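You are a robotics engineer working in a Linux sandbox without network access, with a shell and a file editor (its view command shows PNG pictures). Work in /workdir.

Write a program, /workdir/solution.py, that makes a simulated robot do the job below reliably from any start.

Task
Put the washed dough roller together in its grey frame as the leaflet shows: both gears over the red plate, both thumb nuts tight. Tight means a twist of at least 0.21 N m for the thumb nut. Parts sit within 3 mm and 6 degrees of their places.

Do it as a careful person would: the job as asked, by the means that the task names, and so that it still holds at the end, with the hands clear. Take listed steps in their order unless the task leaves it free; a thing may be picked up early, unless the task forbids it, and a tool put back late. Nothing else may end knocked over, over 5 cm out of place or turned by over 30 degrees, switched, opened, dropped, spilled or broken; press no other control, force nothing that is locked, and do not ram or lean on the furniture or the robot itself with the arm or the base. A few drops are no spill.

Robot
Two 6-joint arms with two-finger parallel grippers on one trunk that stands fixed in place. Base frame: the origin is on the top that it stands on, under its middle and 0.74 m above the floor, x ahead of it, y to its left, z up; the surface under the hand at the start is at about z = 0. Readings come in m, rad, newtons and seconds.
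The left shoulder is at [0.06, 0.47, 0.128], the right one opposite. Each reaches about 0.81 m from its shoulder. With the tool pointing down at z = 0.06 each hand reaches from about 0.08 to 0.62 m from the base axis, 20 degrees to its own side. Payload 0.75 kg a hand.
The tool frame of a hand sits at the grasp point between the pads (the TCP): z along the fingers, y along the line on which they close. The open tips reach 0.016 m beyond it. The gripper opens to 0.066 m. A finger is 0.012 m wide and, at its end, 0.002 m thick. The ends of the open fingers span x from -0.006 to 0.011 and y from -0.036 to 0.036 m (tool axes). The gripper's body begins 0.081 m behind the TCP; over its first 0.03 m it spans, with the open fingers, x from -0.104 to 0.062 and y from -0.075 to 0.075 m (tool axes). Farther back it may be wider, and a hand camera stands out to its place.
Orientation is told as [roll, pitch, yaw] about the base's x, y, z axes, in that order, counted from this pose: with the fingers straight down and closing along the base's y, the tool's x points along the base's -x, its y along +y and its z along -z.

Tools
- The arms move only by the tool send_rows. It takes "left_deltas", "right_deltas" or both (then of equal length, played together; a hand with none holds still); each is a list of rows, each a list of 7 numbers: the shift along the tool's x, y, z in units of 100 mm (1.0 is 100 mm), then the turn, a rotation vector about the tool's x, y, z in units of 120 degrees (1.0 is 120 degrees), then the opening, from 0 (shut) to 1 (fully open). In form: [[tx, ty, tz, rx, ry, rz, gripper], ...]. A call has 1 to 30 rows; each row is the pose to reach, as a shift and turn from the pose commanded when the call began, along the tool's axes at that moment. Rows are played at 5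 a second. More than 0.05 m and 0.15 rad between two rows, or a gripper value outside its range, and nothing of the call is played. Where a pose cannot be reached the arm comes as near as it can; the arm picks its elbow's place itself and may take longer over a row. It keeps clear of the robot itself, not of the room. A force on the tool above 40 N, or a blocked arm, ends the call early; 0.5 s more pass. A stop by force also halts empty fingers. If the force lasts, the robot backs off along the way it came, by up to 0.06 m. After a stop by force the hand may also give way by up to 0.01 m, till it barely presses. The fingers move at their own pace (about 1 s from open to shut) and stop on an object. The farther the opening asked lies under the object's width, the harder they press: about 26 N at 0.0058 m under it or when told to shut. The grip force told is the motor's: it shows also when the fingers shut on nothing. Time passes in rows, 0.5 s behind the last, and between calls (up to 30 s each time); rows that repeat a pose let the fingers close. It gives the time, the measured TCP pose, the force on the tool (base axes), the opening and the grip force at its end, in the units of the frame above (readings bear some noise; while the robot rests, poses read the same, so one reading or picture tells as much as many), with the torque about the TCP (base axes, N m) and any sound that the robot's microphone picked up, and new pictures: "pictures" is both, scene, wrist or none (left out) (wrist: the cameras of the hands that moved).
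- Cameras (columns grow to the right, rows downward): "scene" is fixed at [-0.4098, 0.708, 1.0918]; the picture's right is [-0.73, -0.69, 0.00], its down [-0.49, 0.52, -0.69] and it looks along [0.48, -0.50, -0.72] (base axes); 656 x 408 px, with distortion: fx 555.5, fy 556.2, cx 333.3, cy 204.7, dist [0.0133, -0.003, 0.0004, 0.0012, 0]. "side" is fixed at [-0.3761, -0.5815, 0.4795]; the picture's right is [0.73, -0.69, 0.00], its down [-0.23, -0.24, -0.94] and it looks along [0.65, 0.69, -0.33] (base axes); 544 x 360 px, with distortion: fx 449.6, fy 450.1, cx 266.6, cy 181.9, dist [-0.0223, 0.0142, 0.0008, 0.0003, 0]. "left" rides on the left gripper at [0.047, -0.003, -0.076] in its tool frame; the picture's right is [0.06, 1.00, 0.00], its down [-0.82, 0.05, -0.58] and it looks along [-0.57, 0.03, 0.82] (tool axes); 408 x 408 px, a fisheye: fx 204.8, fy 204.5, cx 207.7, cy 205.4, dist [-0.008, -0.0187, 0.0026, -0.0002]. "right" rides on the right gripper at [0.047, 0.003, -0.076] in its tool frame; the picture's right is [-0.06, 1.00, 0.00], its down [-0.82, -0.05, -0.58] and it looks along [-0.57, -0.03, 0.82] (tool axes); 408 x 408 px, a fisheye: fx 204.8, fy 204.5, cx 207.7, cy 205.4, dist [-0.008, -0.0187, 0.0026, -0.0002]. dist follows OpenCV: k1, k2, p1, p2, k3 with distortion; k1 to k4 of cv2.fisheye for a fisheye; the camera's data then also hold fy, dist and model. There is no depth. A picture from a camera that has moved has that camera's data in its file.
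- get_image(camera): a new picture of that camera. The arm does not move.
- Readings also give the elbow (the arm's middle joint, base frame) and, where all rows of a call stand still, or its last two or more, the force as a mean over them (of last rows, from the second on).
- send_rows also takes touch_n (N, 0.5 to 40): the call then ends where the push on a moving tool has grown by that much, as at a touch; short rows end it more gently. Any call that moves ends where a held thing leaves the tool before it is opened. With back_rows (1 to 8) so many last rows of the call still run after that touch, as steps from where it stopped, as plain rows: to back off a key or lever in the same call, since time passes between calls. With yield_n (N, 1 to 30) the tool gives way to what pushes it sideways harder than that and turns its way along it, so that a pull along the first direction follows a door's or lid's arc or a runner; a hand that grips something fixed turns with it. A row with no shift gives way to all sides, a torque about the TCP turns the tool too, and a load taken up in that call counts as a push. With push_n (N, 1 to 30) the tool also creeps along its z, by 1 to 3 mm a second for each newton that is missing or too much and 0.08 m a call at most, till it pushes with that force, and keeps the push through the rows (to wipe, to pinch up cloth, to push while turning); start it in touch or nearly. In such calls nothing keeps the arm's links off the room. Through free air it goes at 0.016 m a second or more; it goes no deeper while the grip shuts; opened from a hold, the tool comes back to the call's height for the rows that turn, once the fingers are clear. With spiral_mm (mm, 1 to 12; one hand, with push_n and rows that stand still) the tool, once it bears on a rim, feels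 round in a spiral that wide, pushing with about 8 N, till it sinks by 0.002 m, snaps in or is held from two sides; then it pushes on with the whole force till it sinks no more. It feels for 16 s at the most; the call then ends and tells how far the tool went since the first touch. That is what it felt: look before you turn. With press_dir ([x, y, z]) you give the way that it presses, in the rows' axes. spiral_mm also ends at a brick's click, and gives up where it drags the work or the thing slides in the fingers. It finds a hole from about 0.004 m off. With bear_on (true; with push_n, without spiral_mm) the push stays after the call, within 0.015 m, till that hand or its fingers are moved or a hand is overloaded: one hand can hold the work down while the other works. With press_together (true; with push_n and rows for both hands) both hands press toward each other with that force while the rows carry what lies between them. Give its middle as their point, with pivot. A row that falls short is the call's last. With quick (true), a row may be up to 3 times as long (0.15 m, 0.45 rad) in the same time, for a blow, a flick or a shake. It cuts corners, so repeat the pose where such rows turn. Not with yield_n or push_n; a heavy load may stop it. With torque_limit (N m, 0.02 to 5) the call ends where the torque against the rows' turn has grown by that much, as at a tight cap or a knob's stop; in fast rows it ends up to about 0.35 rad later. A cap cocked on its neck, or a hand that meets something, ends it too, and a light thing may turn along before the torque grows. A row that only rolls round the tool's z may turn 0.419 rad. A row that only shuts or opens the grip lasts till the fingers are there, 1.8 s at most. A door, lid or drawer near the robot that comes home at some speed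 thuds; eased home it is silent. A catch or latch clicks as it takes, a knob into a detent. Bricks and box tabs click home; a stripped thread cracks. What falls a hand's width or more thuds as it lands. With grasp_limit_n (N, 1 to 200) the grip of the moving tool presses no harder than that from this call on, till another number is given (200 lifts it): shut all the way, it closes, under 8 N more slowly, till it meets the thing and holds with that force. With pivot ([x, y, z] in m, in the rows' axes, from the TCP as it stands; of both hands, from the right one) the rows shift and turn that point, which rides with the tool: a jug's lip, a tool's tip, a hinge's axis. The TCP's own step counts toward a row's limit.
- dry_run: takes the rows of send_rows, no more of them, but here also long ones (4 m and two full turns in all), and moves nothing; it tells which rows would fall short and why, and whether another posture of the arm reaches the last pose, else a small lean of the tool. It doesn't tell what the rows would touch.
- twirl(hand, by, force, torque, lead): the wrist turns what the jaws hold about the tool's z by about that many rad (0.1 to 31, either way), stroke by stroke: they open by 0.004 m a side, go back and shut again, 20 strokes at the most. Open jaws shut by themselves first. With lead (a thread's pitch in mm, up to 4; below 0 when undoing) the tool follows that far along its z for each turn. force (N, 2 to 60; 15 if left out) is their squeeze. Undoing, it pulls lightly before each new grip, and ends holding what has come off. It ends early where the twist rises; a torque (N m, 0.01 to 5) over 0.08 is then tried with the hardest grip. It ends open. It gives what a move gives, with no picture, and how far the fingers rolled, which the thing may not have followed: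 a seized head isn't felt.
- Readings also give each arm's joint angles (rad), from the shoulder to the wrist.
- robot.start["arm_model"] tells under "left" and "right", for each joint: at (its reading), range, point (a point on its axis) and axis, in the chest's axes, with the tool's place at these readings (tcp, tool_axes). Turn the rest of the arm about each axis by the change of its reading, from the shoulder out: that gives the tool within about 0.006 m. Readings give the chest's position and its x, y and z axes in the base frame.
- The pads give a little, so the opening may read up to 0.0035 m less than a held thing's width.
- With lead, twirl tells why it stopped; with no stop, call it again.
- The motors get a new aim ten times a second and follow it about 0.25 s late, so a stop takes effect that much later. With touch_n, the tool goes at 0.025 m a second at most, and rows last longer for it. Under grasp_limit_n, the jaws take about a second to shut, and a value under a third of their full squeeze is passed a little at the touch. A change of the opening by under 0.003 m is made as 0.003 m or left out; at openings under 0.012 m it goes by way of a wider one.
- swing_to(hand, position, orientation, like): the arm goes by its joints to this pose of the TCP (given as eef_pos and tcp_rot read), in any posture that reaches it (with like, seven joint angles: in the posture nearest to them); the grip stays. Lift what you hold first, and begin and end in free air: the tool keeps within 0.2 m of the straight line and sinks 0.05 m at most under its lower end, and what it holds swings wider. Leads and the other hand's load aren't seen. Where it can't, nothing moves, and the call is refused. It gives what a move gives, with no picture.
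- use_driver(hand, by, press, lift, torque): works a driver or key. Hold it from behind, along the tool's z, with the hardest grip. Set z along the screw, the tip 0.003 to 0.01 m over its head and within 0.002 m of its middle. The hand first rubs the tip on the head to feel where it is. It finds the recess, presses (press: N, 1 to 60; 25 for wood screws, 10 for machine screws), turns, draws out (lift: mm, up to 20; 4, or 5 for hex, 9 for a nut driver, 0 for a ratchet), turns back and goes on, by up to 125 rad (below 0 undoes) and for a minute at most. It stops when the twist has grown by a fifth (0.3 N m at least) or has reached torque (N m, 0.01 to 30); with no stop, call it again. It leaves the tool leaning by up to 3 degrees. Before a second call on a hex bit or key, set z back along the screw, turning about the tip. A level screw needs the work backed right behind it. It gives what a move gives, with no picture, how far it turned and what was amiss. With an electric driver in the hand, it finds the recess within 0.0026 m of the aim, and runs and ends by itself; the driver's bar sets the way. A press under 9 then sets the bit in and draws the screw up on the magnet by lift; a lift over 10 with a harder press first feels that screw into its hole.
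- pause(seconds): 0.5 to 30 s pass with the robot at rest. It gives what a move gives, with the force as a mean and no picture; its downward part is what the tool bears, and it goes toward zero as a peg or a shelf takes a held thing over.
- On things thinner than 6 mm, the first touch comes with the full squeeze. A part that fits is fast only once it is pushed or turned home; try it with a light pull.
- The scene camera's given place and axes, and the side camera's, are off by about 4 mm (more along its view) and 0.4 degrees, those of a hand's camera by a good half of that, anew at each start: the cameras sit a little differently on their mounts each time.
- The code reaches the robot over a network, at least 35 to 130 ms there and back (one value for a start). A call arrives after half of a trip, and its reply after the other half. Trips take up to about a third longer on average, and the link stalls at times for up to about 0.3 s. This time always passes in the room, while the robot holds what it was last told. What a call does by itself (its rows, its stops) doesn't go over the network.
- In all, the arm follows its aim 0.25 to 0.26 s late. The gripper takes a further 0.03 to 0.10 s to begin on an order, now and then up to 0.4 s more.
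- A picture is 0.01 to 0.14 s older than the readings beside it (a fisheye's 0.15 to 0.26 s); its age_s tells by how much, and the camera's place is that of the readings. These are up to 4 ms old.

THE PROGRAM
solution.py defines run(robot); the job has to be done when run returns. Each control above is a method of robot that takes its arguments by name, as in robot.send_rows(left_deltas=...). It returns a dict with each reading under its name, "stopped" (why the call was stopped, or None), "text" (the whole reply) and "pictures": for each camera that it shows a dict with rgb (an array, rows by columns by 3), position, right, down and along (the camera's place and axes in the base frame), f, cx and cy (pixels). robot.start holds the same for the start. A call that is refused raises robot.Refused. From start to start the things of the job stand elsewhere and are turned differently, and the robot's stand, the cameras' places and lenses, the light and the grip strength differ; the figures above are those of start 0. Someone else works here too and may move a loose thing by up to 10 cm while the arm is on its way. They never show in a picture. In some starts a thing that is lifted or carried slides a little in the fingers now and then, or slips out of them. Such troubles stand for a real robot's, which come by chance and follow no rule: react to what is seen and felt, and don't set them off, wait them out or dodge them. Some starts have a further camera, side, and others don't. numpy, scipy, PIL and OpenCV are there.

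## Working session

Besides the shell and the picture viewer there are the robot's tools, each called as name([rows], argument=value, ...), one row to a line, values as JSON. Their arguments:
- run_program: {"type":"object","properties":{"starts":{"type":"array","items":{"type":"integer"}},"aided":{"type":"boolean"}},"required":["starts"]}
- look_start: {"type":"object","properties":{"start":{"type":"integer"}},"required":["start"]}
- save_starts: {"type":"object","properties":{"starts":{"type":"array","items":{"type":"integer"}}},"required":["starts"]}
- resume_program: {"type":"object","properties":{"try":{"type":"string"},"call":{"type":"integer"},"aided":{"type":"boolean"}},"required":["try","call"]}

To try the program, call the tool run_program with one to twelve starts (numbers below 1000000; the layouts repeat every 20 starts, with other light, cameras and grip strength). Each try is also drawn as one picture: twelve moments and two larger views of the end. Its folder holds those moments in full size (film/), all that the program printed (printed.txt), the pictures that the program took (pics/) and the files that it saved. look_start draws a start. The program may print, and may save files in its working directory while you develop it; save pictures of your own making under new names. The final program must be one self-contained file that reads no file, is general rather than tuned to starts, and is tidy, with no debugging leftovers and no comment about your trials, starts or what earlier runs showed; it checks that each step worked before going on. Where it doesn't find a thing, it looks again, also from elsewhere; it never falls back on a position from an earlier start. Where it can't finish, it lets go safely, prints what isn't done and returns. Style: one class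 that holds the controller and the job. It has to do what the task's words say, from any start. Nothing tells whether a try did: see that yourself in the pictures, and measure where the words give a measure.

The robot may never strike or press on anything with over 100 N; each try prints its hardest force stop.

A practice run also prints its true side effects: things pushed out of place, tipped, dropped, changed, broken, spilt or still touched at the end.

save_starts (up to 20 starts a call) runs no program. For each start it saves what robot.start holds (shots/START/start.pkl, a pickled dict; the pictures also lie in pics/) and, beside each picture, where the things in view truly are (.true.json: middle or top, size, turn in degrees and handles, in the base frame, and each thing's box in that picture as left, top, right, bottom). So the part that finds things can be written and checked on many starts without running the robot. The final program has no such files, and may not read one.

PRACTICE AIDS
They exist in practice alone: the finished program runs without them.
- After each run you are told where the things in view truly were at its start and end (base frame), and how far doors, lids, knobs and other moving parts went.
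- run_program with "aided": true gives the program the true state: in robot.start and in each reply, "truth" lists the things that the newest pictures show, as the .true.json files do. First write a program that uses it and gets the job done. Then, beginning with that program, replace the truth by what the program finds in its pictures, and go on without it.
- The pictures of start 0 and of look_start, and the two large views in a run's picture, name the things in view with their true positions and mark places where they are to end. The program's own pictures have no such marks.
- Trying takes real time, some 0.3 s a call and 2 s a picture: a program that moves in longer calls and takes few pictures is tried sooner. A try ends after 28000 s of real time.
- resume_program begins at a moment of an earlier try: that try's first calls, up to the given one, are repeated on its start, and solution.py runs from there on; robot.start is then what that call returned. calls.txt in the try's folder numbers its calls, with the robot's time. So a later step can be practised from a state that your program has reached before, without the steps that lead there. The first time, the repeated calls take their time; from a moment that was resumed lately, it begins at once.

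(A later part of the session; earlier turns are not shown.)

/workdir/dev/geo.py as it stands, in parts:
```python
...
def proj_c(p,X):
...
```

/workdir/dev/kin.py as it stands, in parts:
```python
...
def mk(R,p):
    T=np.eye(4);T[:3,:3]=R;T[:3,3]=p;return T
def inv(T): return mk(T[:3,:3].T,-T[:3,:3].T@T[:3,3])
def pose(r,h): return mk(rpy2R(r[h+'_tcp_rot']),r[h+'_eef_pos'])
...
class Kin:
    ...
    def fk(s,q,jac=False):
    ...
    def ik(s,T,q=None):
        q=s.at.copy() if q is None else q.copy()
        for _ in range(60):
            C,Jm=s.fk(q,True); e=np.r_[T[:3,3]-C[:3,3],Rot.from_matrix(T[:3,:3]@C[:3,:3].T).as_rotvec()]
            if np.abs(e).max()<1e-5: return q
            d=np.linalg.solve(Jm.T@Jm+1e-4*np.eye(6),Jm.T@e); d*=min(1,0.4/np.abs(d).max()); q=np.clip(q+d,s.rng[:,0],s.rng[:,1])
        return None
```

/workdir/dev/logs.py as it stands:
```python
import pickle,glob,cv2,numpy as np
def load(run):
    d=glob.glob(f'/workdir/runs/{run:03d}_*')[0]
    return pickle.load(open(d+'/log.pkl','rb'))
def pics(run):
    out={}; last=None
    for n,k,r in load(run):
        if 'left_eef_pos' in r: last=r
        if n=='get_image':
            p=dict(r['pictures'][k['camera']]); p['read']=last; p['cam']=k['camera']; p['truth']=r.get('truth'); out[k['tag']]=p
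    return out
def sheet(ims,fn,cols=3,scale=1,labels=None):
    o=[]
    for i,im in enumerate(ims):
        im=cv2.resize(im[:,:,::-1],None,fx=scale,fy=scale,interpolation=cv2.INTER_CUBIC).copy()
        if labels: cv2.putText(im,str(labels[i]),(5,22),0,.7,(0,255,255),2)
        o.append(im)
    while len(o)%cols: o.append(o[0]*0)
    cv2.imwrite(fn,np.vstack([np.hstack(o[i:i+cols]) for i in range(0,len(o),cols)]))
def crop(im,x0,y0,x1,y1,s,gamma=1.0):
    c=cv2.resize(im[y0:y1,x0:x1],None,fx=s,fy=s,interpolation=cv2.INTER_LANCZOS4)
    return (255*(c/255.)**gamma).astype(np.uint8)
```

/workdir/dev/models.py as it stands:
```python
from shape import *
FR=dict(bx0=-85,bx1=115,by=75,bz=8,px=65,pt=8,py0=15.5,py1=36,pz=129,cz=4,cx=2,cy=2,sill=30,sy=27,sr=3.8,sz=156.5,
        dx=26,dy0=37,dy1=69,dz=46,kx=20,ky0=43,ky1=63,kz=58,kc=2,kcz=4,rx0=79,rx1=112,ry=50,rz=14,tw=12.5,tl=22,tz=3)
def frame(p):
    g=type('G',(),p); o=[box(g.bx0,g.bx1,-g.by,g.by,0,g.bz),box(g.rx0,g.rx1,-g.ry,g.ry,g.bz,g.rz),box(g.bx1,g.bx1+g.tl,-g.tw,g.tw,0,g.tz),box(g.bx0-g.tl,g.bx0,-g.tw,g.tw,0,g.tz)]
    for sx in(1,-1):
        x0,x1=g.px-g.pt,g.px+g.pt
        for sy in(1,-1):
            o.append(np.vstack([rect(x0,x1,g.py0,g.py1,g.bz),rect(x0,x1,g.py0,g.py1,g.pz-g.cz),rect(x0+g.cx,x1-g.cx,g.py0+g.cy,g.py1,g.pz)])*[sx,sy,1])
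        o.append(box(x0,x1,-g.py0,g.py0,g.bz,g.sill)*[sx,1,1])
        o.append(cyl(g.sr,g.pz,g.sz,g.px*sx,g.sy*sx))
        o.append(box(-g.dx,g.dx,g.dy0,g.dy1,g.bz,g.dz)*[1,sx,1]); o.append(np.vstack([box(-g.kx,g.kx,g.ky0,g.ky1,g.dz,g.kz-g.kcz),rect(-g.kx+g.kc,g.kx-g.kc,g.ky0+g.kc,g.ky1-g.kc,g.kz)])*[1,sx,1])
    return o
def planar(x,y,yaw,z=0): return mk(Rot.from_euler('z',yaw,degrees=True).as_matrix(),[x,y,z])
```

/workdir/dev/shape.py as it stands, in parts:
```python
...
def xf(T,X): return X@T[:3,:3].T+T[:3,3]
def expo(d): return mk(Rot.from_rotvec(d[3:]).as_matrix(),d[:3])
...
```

```bash
cd /workdir/dev; cat > t7.py <<'E'
from logs import *; from kin import *
np.set_printoptions(suppress=True,linewidth=200,precision=1)
L=load(4); st=L[0][2]; kin={h:Kin(st,h) for h in('left','right')}
h='left'; q0=None
for n,k,r in L:
    if k.get('tag')=='hyst':
        q=np.array(r[h+'_joint angles'])[J]; qc=kin[h].ik(k['cmd'][h],q); T=pose(r,h)
        if q0 is None: q0=qc; T0=k['cmd'][h]
        print(r['clock'],((qc-q0)*1e3).round(0)[1],((q-q0)*1e3).round(0),'err',((q-qc)*1e3).round(0),(T[:3,3]-T0[:3,3])*1e3,(T[:3,3]-kin[h].fk(q)[:3,3])*1e3,np.array(r['left_elbow'])*1e3)
    if 'out of reach' in r['text']: print([l for l in r['text'].split('\n') if 'reach' in l])
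E
python3 t7.py | sed -n '1,48p;66,70p'
```

```text
3.5 0.0 [-2.  2. -1. -1.  4. -5.] err [-2.  2. -1. -1.  4. -5.] [ 0.7  0.6 -1.4] [ 0.3 -0.3 -0.8] [129.9 349.1 400.2]
4.4 5.0 [-2.  2.  1. -1.  2. -5.] err [-4. -3.  6. -3. -1. -7.] [ 0.6  0.4 -1.8] [ 0.2 -0.5 -0.6] [129.9 349.1 400.2]
5.2 10.0 [ 3.  9.  1. -1.  2. -1.] err [-1. -1. 11. -6. -4. -6.] [-0.5 -0.9 -4.9] [ 0.7 -0.3 -0.6] [131.1 347.  399. ]
6.1 15.0 [ 3. 21. -4.  6. 11.  7.] err [-3.  6. 11. -1.  2. -0.] [-1.7 -2.  -8.1] [ 0.7 -0.6 -0.1] [131.9 343.9 396.9]
7.0 20.0 [ 5. 23. -6.  6. 11.  9.] err [-3.  3. 14. -4. -1. -1.] [-2.5 -2.9 -8.4] [ 0.4 -0.6 -0.1] [131.9 343.9 396.9]
7.8 25.0 [  5.  28. -13.   9.  18.  11.] err [-5.  3. 12. -3.  3. -1.] [-3.1 -3.2 -8.9] [ 0.2 -0.3 -0.5] [133.  341.9 396. ]
8.7 30.0 [  8.  32. -13.   9.  18.  14.] err [-4.  2. 17. -6. -0. -1.] [ -4.3  -4.3 -10. ] [-0.  -0.6  0.2] [132.9 341.  396.1]
9.6 35.0 [ 10.  42. -22.  15.  21.  16.] err [-4.  7. 13. -2. -0. -1.] [ -4.8  -6.6 -11.7] [ 0.4 -0.2  0.2] [133.9 339.1 394. ]
10.5 40.0 [ 13.  49. -31.  15.  23.  20.] err [-3.  9.  9. -5. -1.  0.] [ -5.1  -8.5 -12.6] [ 0.3  0.1 -0.2] [135.  337.1 393. ]
11.3 45.0 [ 15.  51. -34.  18.  28.  21.] err [-3.  6. 11. -4.  1. -1.] [ -6.8  -9.5 -12.4] [ 0.1 -0.4 -0.1] [135.  336.3 392.9]
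12.2 40.0 [ 15.  53. -36.  20.  30.  21.] err [-1. 13.  4.  0.  6.  1.] [ -7.2  -9.7 -12.4] [-0.1 -0.2  0.2] [135.  336.3 392.9]
13.1 35.0 [ 15.  51. -36.  15.  26.  21.] err [ 1. 16. -1. -2.  5.  4.] [ -5.9  -9.6 -12.6] [ 0.  -0.  -0.8] [135.  336.3 392.9]
13.9 30.0 [ 15.  53. -36.  15.  26.  21.] err [ 3. 23. -6.  0.  8.  6.] [ -5.8  -9.6 -12.6] [0.1 0.1 0.1] [135.  336.3 392.9]
14.8 25.0 [ 12.  53. -36.  15.  26.  20.] err [  2.  28. -11.   3.  11.   8.] [ -4.7  -9.  -12.4] [0.  0.  0.3] [135.  336.3 392.9]
15.7 20.0 [ 12.  53. -29.   9.  21.  14.] err [ 4. 33. -9. -1.  9.  4.] [ -3.9  -8.2 -14.3] [-0.  -0.2  0.5] [135.  336.3 392.9]
16.5 15.0 [  6.  53. -22.   9.  14.  11.] err [ 0. 38. -7.  2.  5.  4.] [ -1.7  -7.2 -16.6] [-0.1 -0.5  0.3] [136.  336.8 392.9]
17.5 10.0 [  3.  51. -17.   9.  12.   6.] err [-1. 41. -7.  4.  6.  1.] [ -0.8  -5.5 -18. ] [ 0.  -0.1 -0.5] [136.  336.8 392.9]
18.3 5.0 [  3.  46. -11.   9.   7.   6.] err [ 1. 41. -6.  7.  4.  4.] [ -0.8  -5.1 -16.9] [ 0.3 -0.2  0.1] [136.  338.  393.9]
19.2 -0.0 [ 3. 41. -4.  1.  5.  6.] err [ 3. 41. -4.  1.  5.  6.] [ -0.1  -3.1 -16.7] [ 0.3 -0.2  0.2] [134.8 340.  394.1]
20.1 -5.0 [ 1. 35.  1.  1.  4.  4.] err [ 3. 40. -4.  4.  7.  7.] [ -0.1  -1.9 -15.3] [ 0.1 -0.4  0.4] [134.3 341.1 395. ]
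21.0 -10.0 [-2. 27. 10.  1. -2. -1.] err [ 2. 37.  0.  6.  4.  4.] [  1.   -0.1 -14.4] [ 0.6 -0.3  0.5] [134.  343.1 396. ]
21.9 -15.0 [-2. 21. 16. -8. -7. -1.] err [ 4. 36.  1. -0.  2.  7.] [  2.    1.6 -14.2] [ 0.4 -0.  -0.2] [133.  345.2 397.1]
22.7 -20.0 [-4. 20. 16. -8. -7. -3.] err [ 4. 40. -4.  2.  5.  7.] [  2.    2.4 -13.6] [-0.3  0.3 -0. ] [133.  345.  397.9]
23.6 -25.0 [ -8.  14.  22.  -8. -10.  -7.] err [ 2. 39. -3.  5.  5.  6.] [  3.1   3.8 -13.1] [-0.2 -0.1 -0.4] [133.1 346.9 398.1]
24.4 -30.0 [ -8.   7.  32. -15. -16. -12.] err [ 4. 37.  2.  0.  2.  3.] [  4.4   5.4 -13. ] [ 0.5 -0.4 -0.4] [132.  347.9 398.9]
25.3 -35.0 [-13.   4.  36. -15. -19. -14.] err [ 1. 39.  1.  3.  2.  4.] [  5.3   7.  -12.2] [-0.2 -0.3  0.3] [132.1 350.  399.8]
26.2 -40.0 [-13.  -3.  41. -15. -21. -14.] err [ 3. 37.  1.  5.  3.  6.] [  5.1   7.6 -10.9] [ 0.2 -0.6  0.1] [131.1 350.9 401. ]
27.0 -45.0 [-15.  -8.  44. -22. -23. -15.] err [ 3. 37. -1.  1.  4.  8.] [ 6.6  9.9 -9.7] [-0.   0.1 -0. ] [129.8 352.1 400.9]
27.9 -40.0 [-15.  -8.  44. -24. -24. -15.] err [ 1. 32.  4. -4. -0.  5.] [ 6.8  9.7 -9.8] [-0.3 -0.2 -0.2] [129.8 352.1 400.9]
28.8 -35.0 [-15.  -8.  44. -24. -24. -15.] err [-1. 27.  9. -6. -3.  3.] [ 6.8  9.7 -9.8] [-0.3 -0.2 -0.2] [129.8 352.1 400.9]
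29.6 -30.0 [-15.  -8.  44. -13. -19. -14.] err [-3. 22. 14.  2. -1.  1.] [ 4.7  9.3 -9.8] [ 0.  -0.3 -0.1] [129.8 352.1 400.9]
30.5 -25.0 [-13.  -8.  43. -13. -19. -14.] err [-3. 17. 18. -0. -4. -1.] [ 4.5  8.9 -9.4] [ 0.5 -0.1 -0. ] [129.8 352.1 400.9]
31.4 -20.0 [-11.  -8.  41. -13. -19. -12.] err [-3. 12. 21. -3. -7. -2.] [ 3.6  8.  -8.8] [ 0.1 -0.1 -0. ] [129.8 352.1 400.9]
32.4 -15.0 [ -6.  -8.  36. -11. -16.  -8.] err [ 0.  7. 21. -3. -7. -0.] [ 1.9  6.5 -7.2] [0.4 0.1 0.1] [129.  352.  401.1]
33.2 -10.0 [ -4.  -6.  27. -10. -10.  -7.] err [ 0.  4. 17. -5. -4. -2.] [ 1.6  4.8 -5.4] [ 0.6 -0.4  0.1] [129.9 351.  401.1]
34.1 -5.0 [-2.  1. 20. -4. -5. -5.] err [ 0.  6. 15. -1. -2. -2.] [ 0.3  3.1 -5.7] [ 0.6 -0.3  0.7] [130.  349.9 400. ]
35.0 -0.0 [-1.  2. 20. -4. -5. -3.] err [-1.  2. 20. -4. -5. -3.] [-0.5  2.8 -6.6] [ 0.2 -0.3  0.3] [129.8 348.9 400. ]
35.8 5.0 [ 1. 11. 10. -1. -0. -1.] err [-1.  6. 15. -3. -3. -3.] [-0.9  0.5 -8.2] [ 0.2 -0.4 -0.4] [130.9 346.9 399.1]
36.7 10.0 [ 3. 13. 10.  1. -0. -1.] err [-1.  3. 20. -4. -6. -6.] [-1.7  0.  -8.8] [ 0.5 -0.2 -0.1] [131.  345.9 397.9]
37.6 15.0 [ 5. 21. -1.  4.  7.  6.] err [-1.  6. 14. -3. -2. -1.] [-2.5 -1.9 -9.5] [ 0.3 -0.2 -0.6] [132.  343.8 396.9]
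38.5 20.0 [ 5. 21. -1.  8.  7.  6.] err [-3.  1. 19. -2. -5. -4.] [-3.1 -2.3 -9.4] [ 0.3 -0.2 -0.5] [132.  343.8 396.9]
39.4 25.0 [ 6. 23. -1.  8.  7.  9.] err [-4. -2. 24. -4. -8. -3.] [-3.6 -2.7 -9.7] [ 0.2 -0.2  0.1] [132.  343.8 396.9]
40.2 30.0 [  8.  34. -17.  13.  16.   9.] err [-4.  4. 13. -2. -2. -6.] [ -4.   -5.1 -10.4] [ 0.3  0.2 -0.5] [132.9 341.  395.1]
41.1 35.0 [ 12.  37. -17.  13.  16.  13.] err [-2.  2. 18. -4. -5. -4.] [ -5.   -5.9 -11.6] [ 0.8  0.4 -0.4] [132.9 340.2 395.1]
42.0 40.0 [ 12.  48. -25.  16.  21.  14.] err [-4.  8. 15. -4. -3. -6.] [ -5.3  -7.8 -13.2] [ 0.4 -0.   0.5] [135.  338.2 393.1]
42.9 45.0 [ 13.  49. -31.  16.  23.  16.] err [-5.  4. 14. -6. -4. -6.] [ -5.6  -8.8 -13. ] [ 0.  -0.1 -0.6] [135.  337.  393.1]
43.8 40.0 [ 13.  49. -31.  16.  24.  16.] err [-3.  9.  9. -4. -0. -4.] [ -5.6  -8.9 -13. ] [ 0.1 -0.3 -0.6] [135.  337.  393.1]
44.7 35.0 [ 13.  49. -31.  16.  24.  16.] err [-1. 14.  4. -1.  3. -1.] [ -5.8  -8.6 -13. ] [-0.1 -0.  -0.6] [135.  337.  393.1]
60.3 50.0 [ 17.  55. -36.  23.  28.  21.] err [-3.  5. 14. -2. -2. -4.] [ -7.9 -10.8 -13.4] [ 0.3 -0.2  0.1] [135.1 335.1 392.2]
["right hand out of reach, approached as far as the arm can: row 1 (row 1: the arm can't take that pose from this posture; short by 0.005 m and 0.0 rad)"]
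```

```bash
cd /workdir/dev; python3 - <<'E'
from logs import *
P=pics(4); K=list(P)
G=[k for k in K if k[0]=='G']
sheet([crop(P[k]['rgb'][::-1,::-1],110,40,300,310,2.4,.5) for k in G]+[crop(P['F0.5']['rgb'][::-1,::-1],110,40,300,310,2.4,.5)],'../v/a.png',4,1,G+['F'])
G=[k for k in K if k[0] in 'PQ'][:12]
sheet([P[k]['rgb'] for k in G],'../v/b.png',4,1,G)
E
```

```text
(no output)
```

View /workdir/v/a.png

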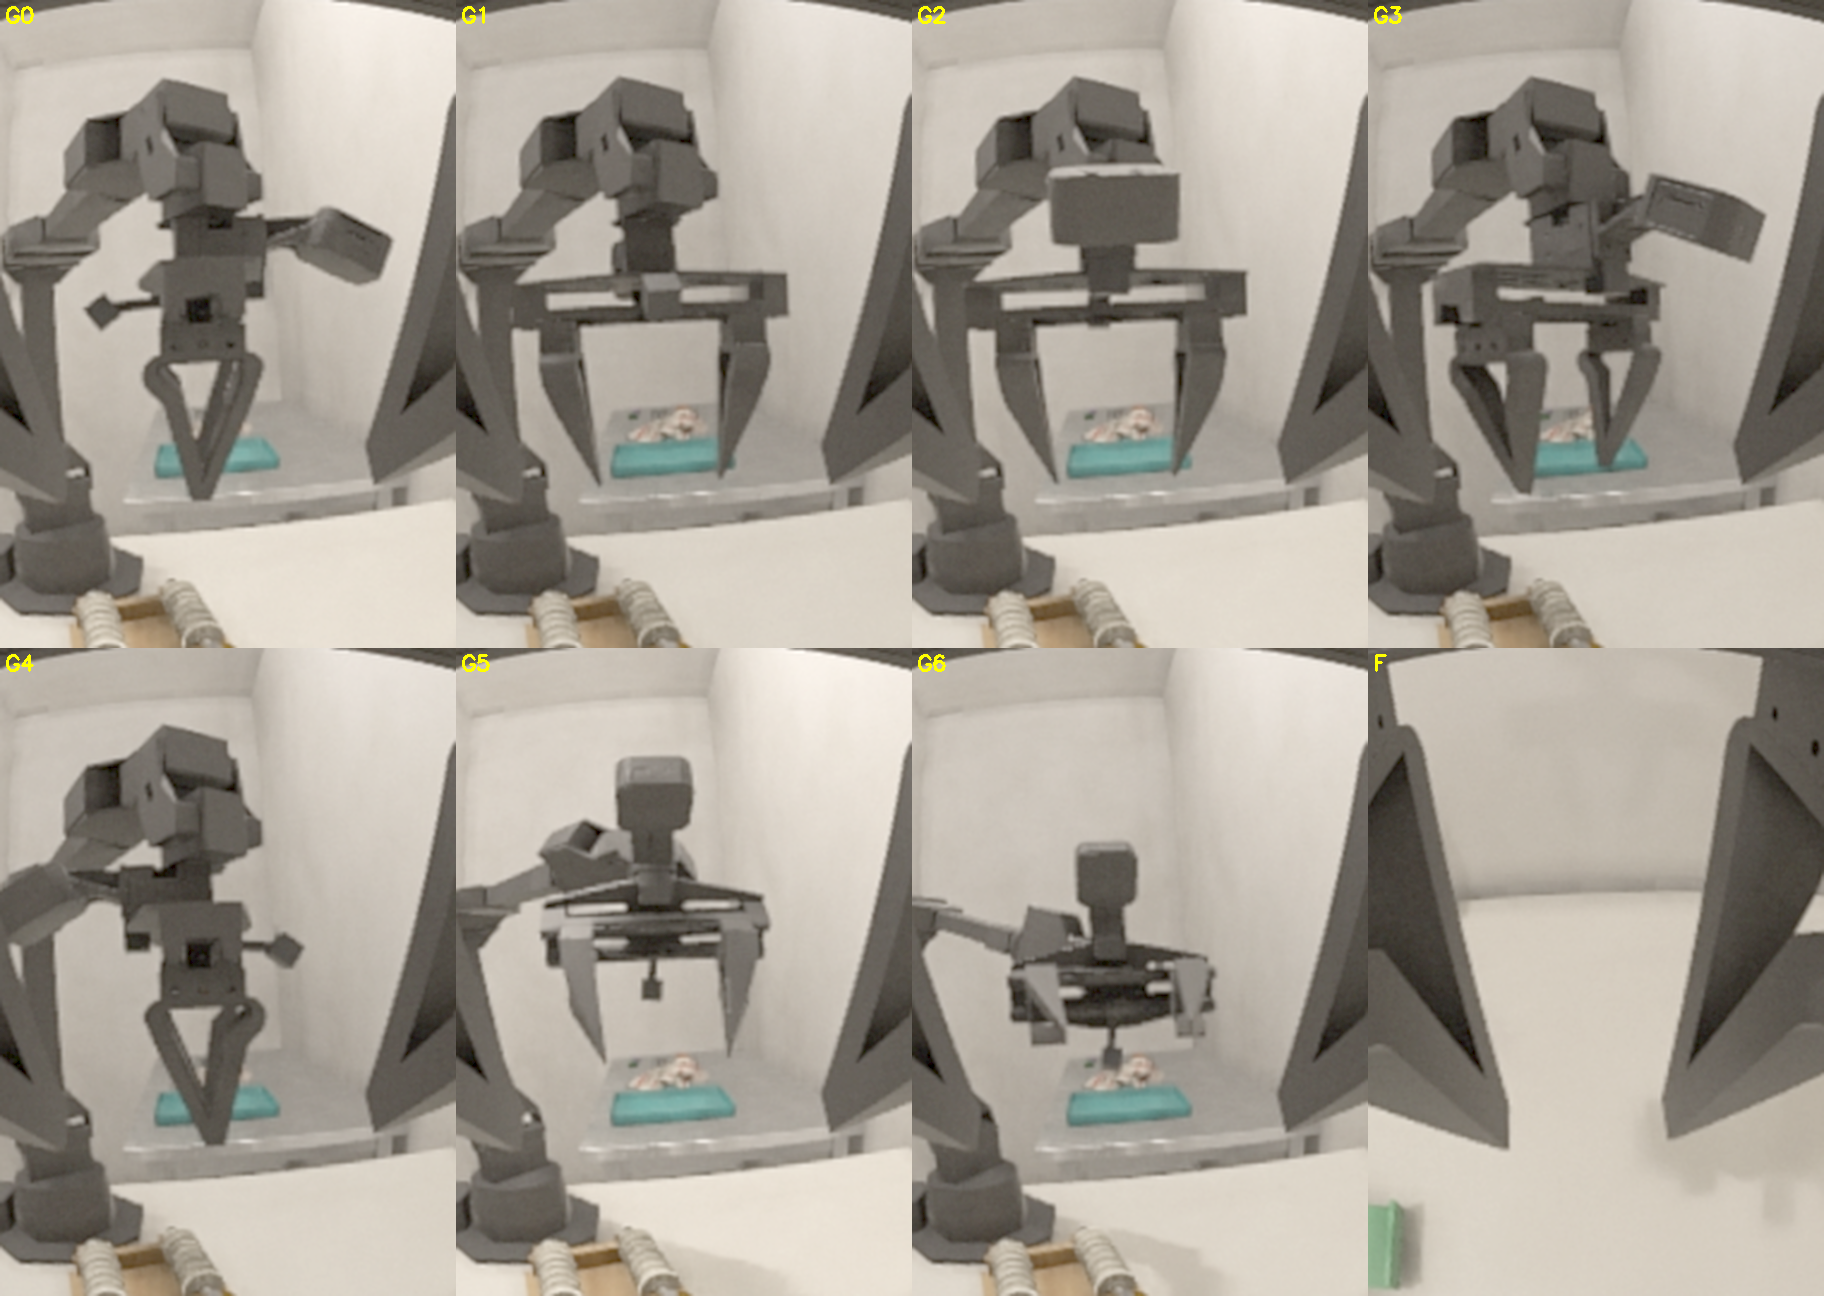

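View /workdir/v/b.png

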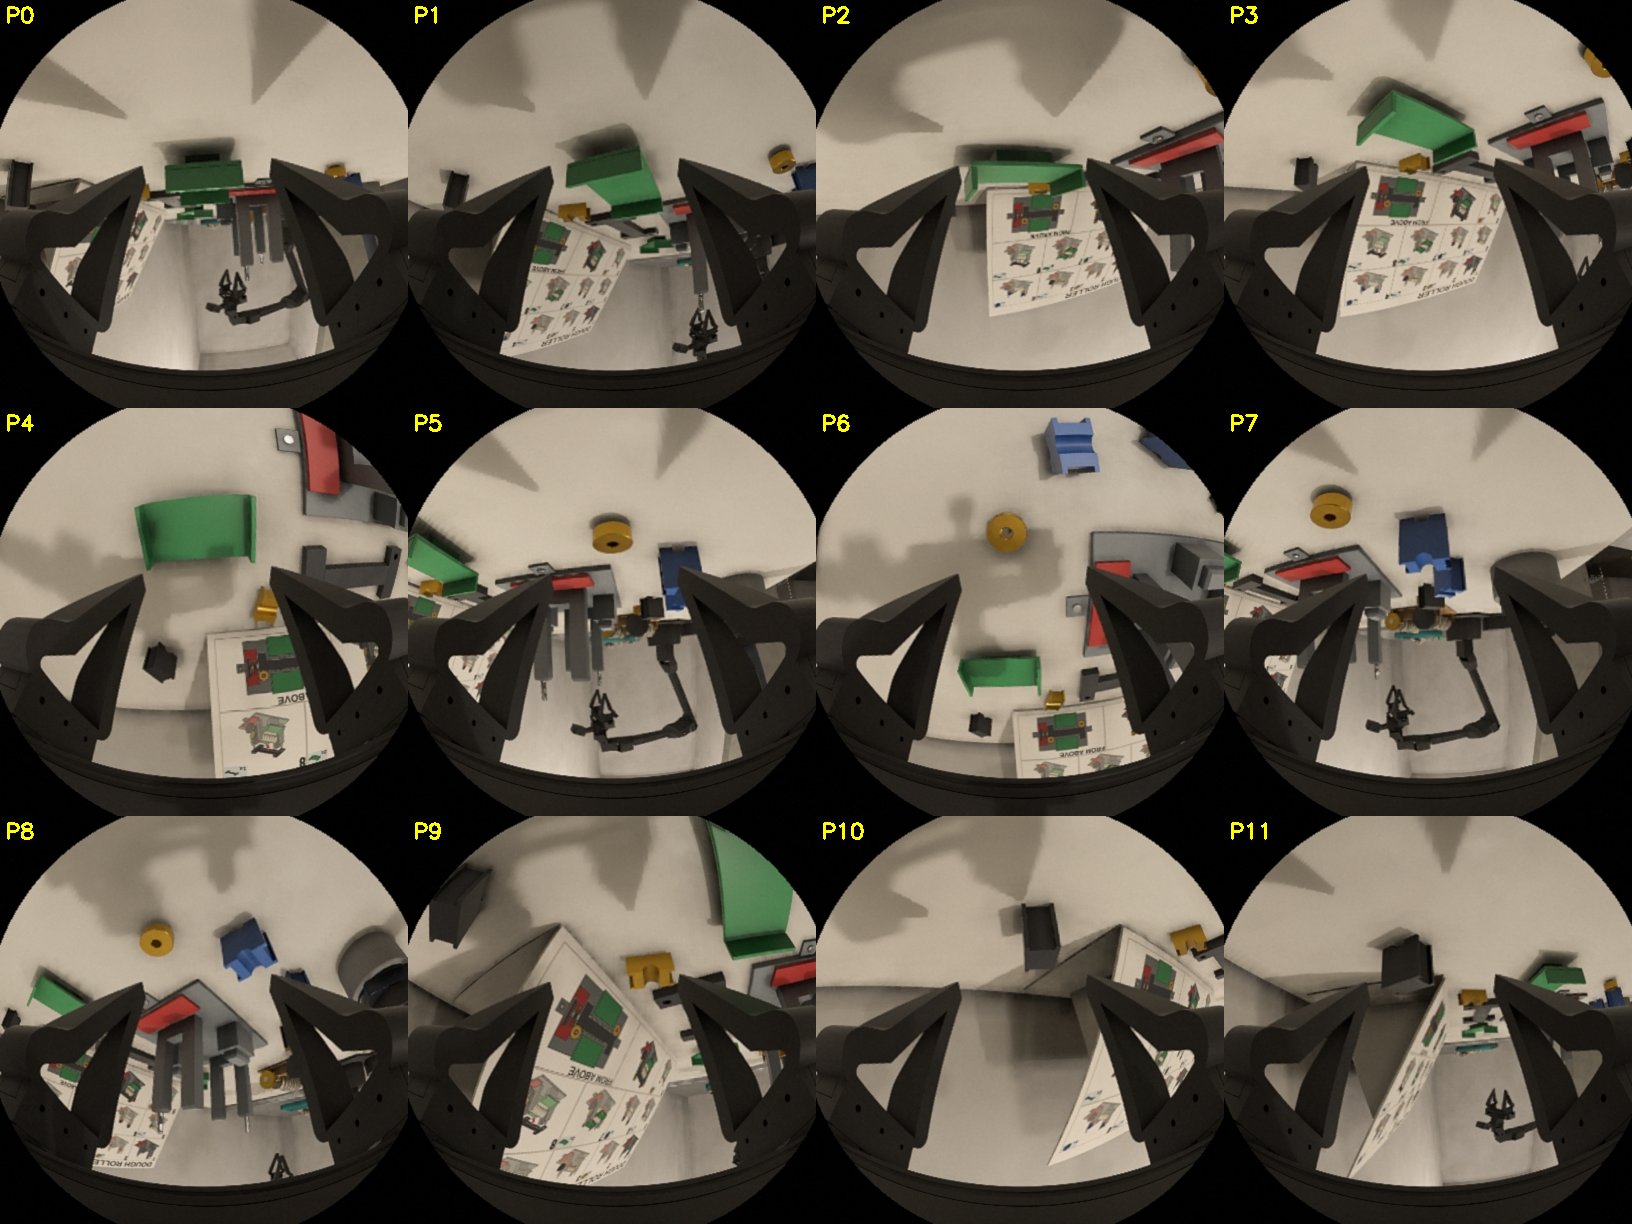

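```bash
cd /workdir/dev; cat > cal0.py <<'E'
from models import *; from logs import *; from kin import *
Mc={'right':mk(Rot.from_rotvec([-.470,-.497,1.574]).as_matrix(),[.0473,.003,-.0757]),'left':mk(Rot.from_rotvec([-.489,-.460,1.458]).as_matrix(),[.0468,-.0029,-.0766])}
OFF={'left':np.array([-7.6,2.2,-1.5,22.1,-20.8,8])*1e-3,'right':np.array([7.54,-.5,-2.5,-29.5,-13.3,50.7])*1e-3}
MNT={'left':np.array([.44,-.41,.47,.04,2.13,1.07])*1e-3,'right':np.array([.02,2.17,-3.17,-2.92,2.4,3.4])*1e-3}
st0=pickle.load(open('/workdir/shots/0/start.pkl','rb')); kin={h:Kin(st0,h) for h in('left','right')}
def tool(r,h): return kin[h].fk(kin[h].ik(pose(r,h),np.array(r[h+'_joint angles'])[J])+OFF[h])
def cam(p): return tool(p['read'],p['cam'])@Mc[p['cam']]@expo(MNT[p['cam']])
def ortho(p,T,o,a,b,ra,rb,s=5,gamma=.5,grid=10):
    """T: object->camera; plane through o with axes a,b (mm)"""
    A,B=np.meshgrid(np.arange(ra[0],ra[1],1/s),np.arange(rb[0],rb[1],1/s)); X=(np.array(o)+A.reshape(-1,1)*np.array(a)+B.reshape(-1,1)*np.array(b))*1e-3
    uv=proj_c(p,xf(T,X)).astype(np.float32); im=cv2.remap(p['rgb'],uv[:,0].reshape(A.shape),uv[:,1].reshape(A.shape),cv2.INTER_CUBIC); im=(255*(im/255.)**gamma).astype(np.uint8)
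    ov=im.copy()
    for x in range(int(np.ceil(ra[0]/grid))*grid,int(ra[1]),grid): cv2.line(ov,(int((x-ra[0])*s),0),(int((x-ra[0])*s),9999),(255,0,0) if x==0 else (0,80,255),1); cv2.putText(im,str(x),(int((x-ra[0])*s)+2,12),0,.4,(0,0,0),1)
    for y in range(int(np.ceil(rb[0]/grid))*grid,int(rb[1]),grid): cv2.line(ov,(0,int((y-rb[0])*s)),(9999,int((y-rb[0])*s)),(255,0,0) if y==0 else (0,80,255),1); cv2.putText(im,str(y),(2,int((y-rb[0])*s)-2),0,.4,(0,0,0),1)
    return cv2.addWeighted(im,.65,ov,.35,0)
E
python3 - <<'E'
from cal0 import *
P=pics(4); ims=[]
for k,o,a in(('G0',(0,-40,0),(1,0,0)),('G1',(15,0,0),(0,1,0))):
    p=P[k]; T=inv(cam(p))@tool(p['read'],'left'); print(inv(T)[:3,3])
    ims.append(ortho(p,T,o,a,(0,0,1),(-110,80),(-170,30),4.6))
sheet(ims,'../v/a.png',2)
ims=[crop(P['P0']['rgb'][::-1,::-1],150,200,260,280,7,.6),crop(P['P2']['rgb'][::-1,::-1],130,190,270,280,5.5,.6)[:495],crop(P['P7']['rgb'][::-1,::-1],150,230,300,340,5.1,.5),crop(P['P9']['rgb'][::-1,::-1],120,220,230,290,7,.6)]
W=max(i.shape[1] for i in ims);H=max(i.shape[0] for i in ims)
sheet([cv2.copyMakeBorder(i,0,H-i.shape[0],0,W-i.shape[1],0) for i in ims],'../v/b.png',2)
E
```

```text
[ 0.01269427 -0.27364017 -0.06214742]
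[ 0.27348897  0.01153973 -0.0620007 ]
```

View /workdir/v/a.png

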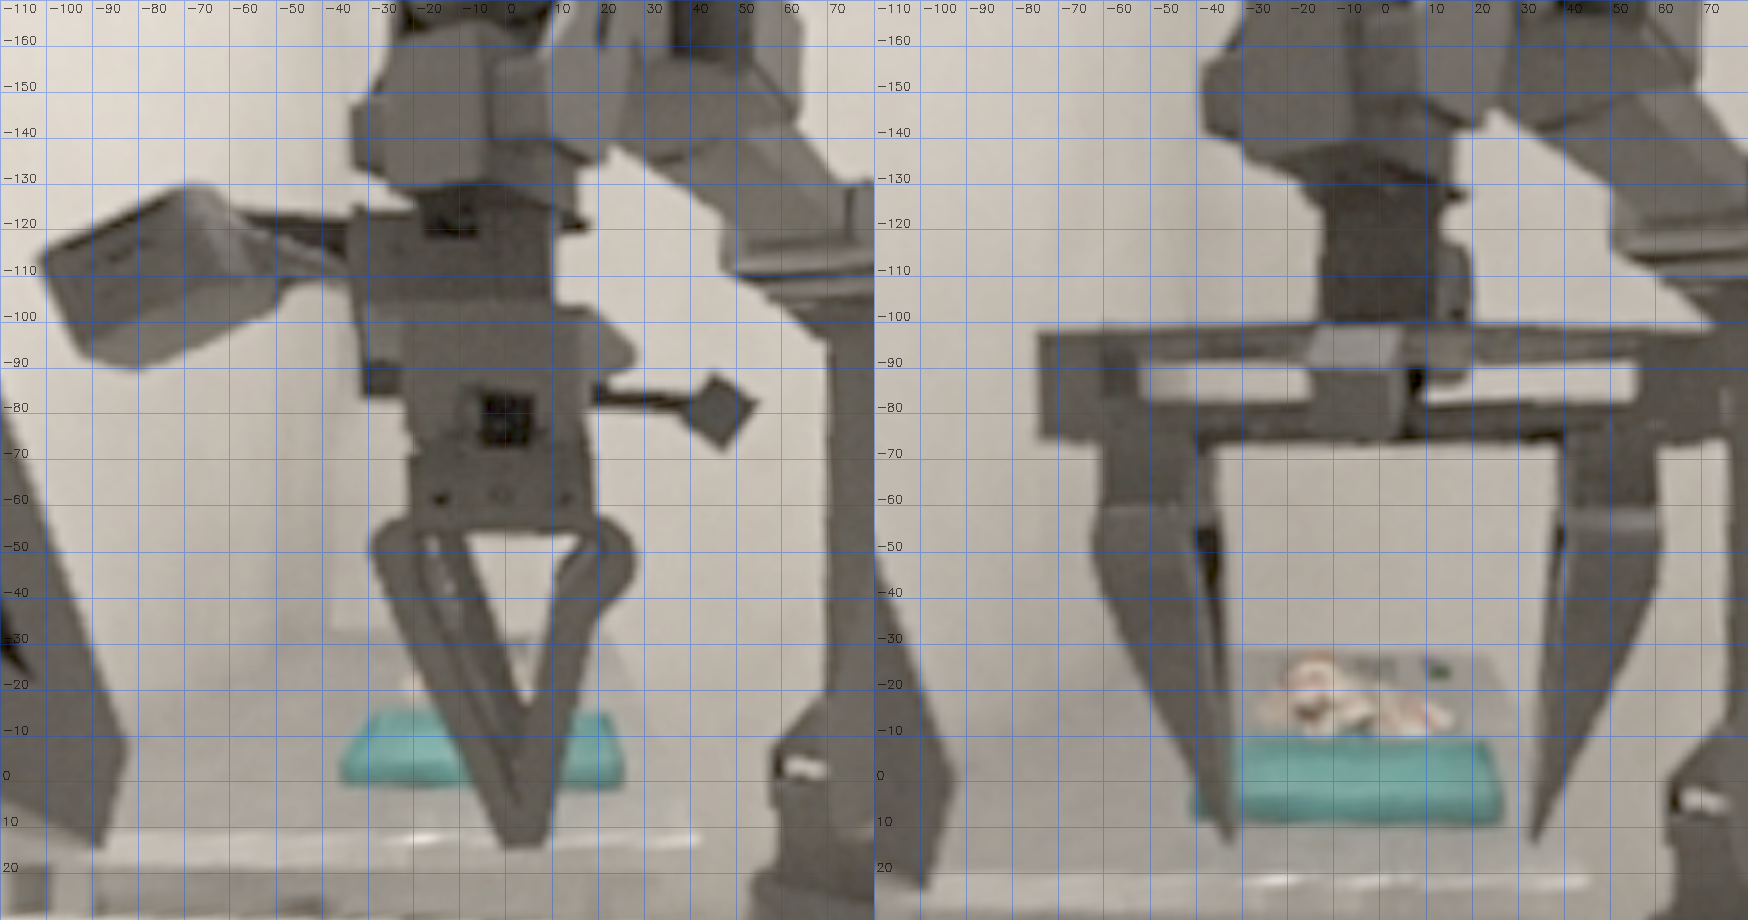

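View /workdir/v/b.png

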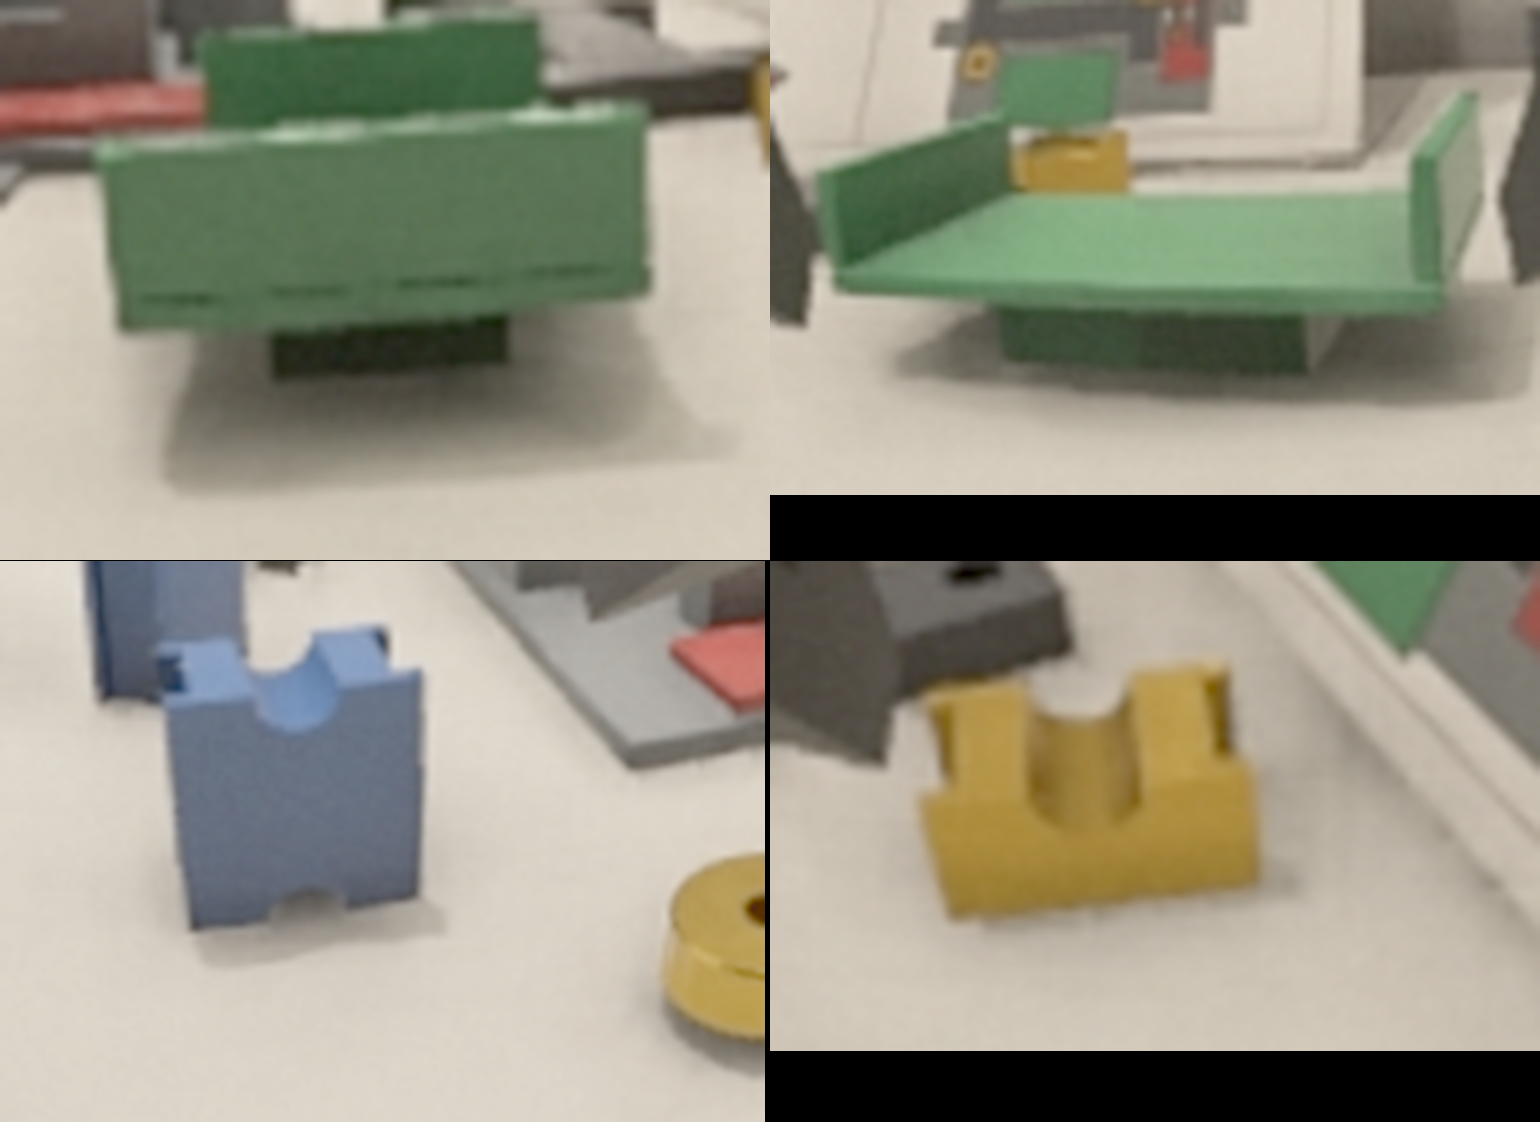

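```bash
cd /workdir; ls; ls dev runs v | head -150; wc -l dev/*.py
```

```text
dev
pics
runs
shots
solution.py
start0
up.py
v
dev:
__pycache__
ba.py
cal0.py
e1.py
e2.py
explib.py
fr3.pkl
fr3b.pkl
frames.pkl
geo.py
kin.py
logs.py
models.py
shape.py
t1.py
t2.py
t3.py
t4.py
t5.py
t6.py
t7.py

runs:
002_start5
003_start0
004_start0

v:
a.png
b.png
c.png
d.png
sc0.png
sc12.png
sc18.png
sc6.png
   20 dev/ba.py
   15 dev/cal0.py
   30 dev/e1.py
   35 dev/e2.py
   45 dev/explib.py
   39 dev/geo.py
   31 dev/kin.py
   22 dev/logs.py
   14 dev/models.py
  145 dev/shape.py
   17 dev/t1.py
   18 dev/t2.py
   19 dev/t3.py
   14 dev/t4.py
   30 dev/t5.py
   10 dev/t6.py
   10 dev/t7.py
  514 total
```

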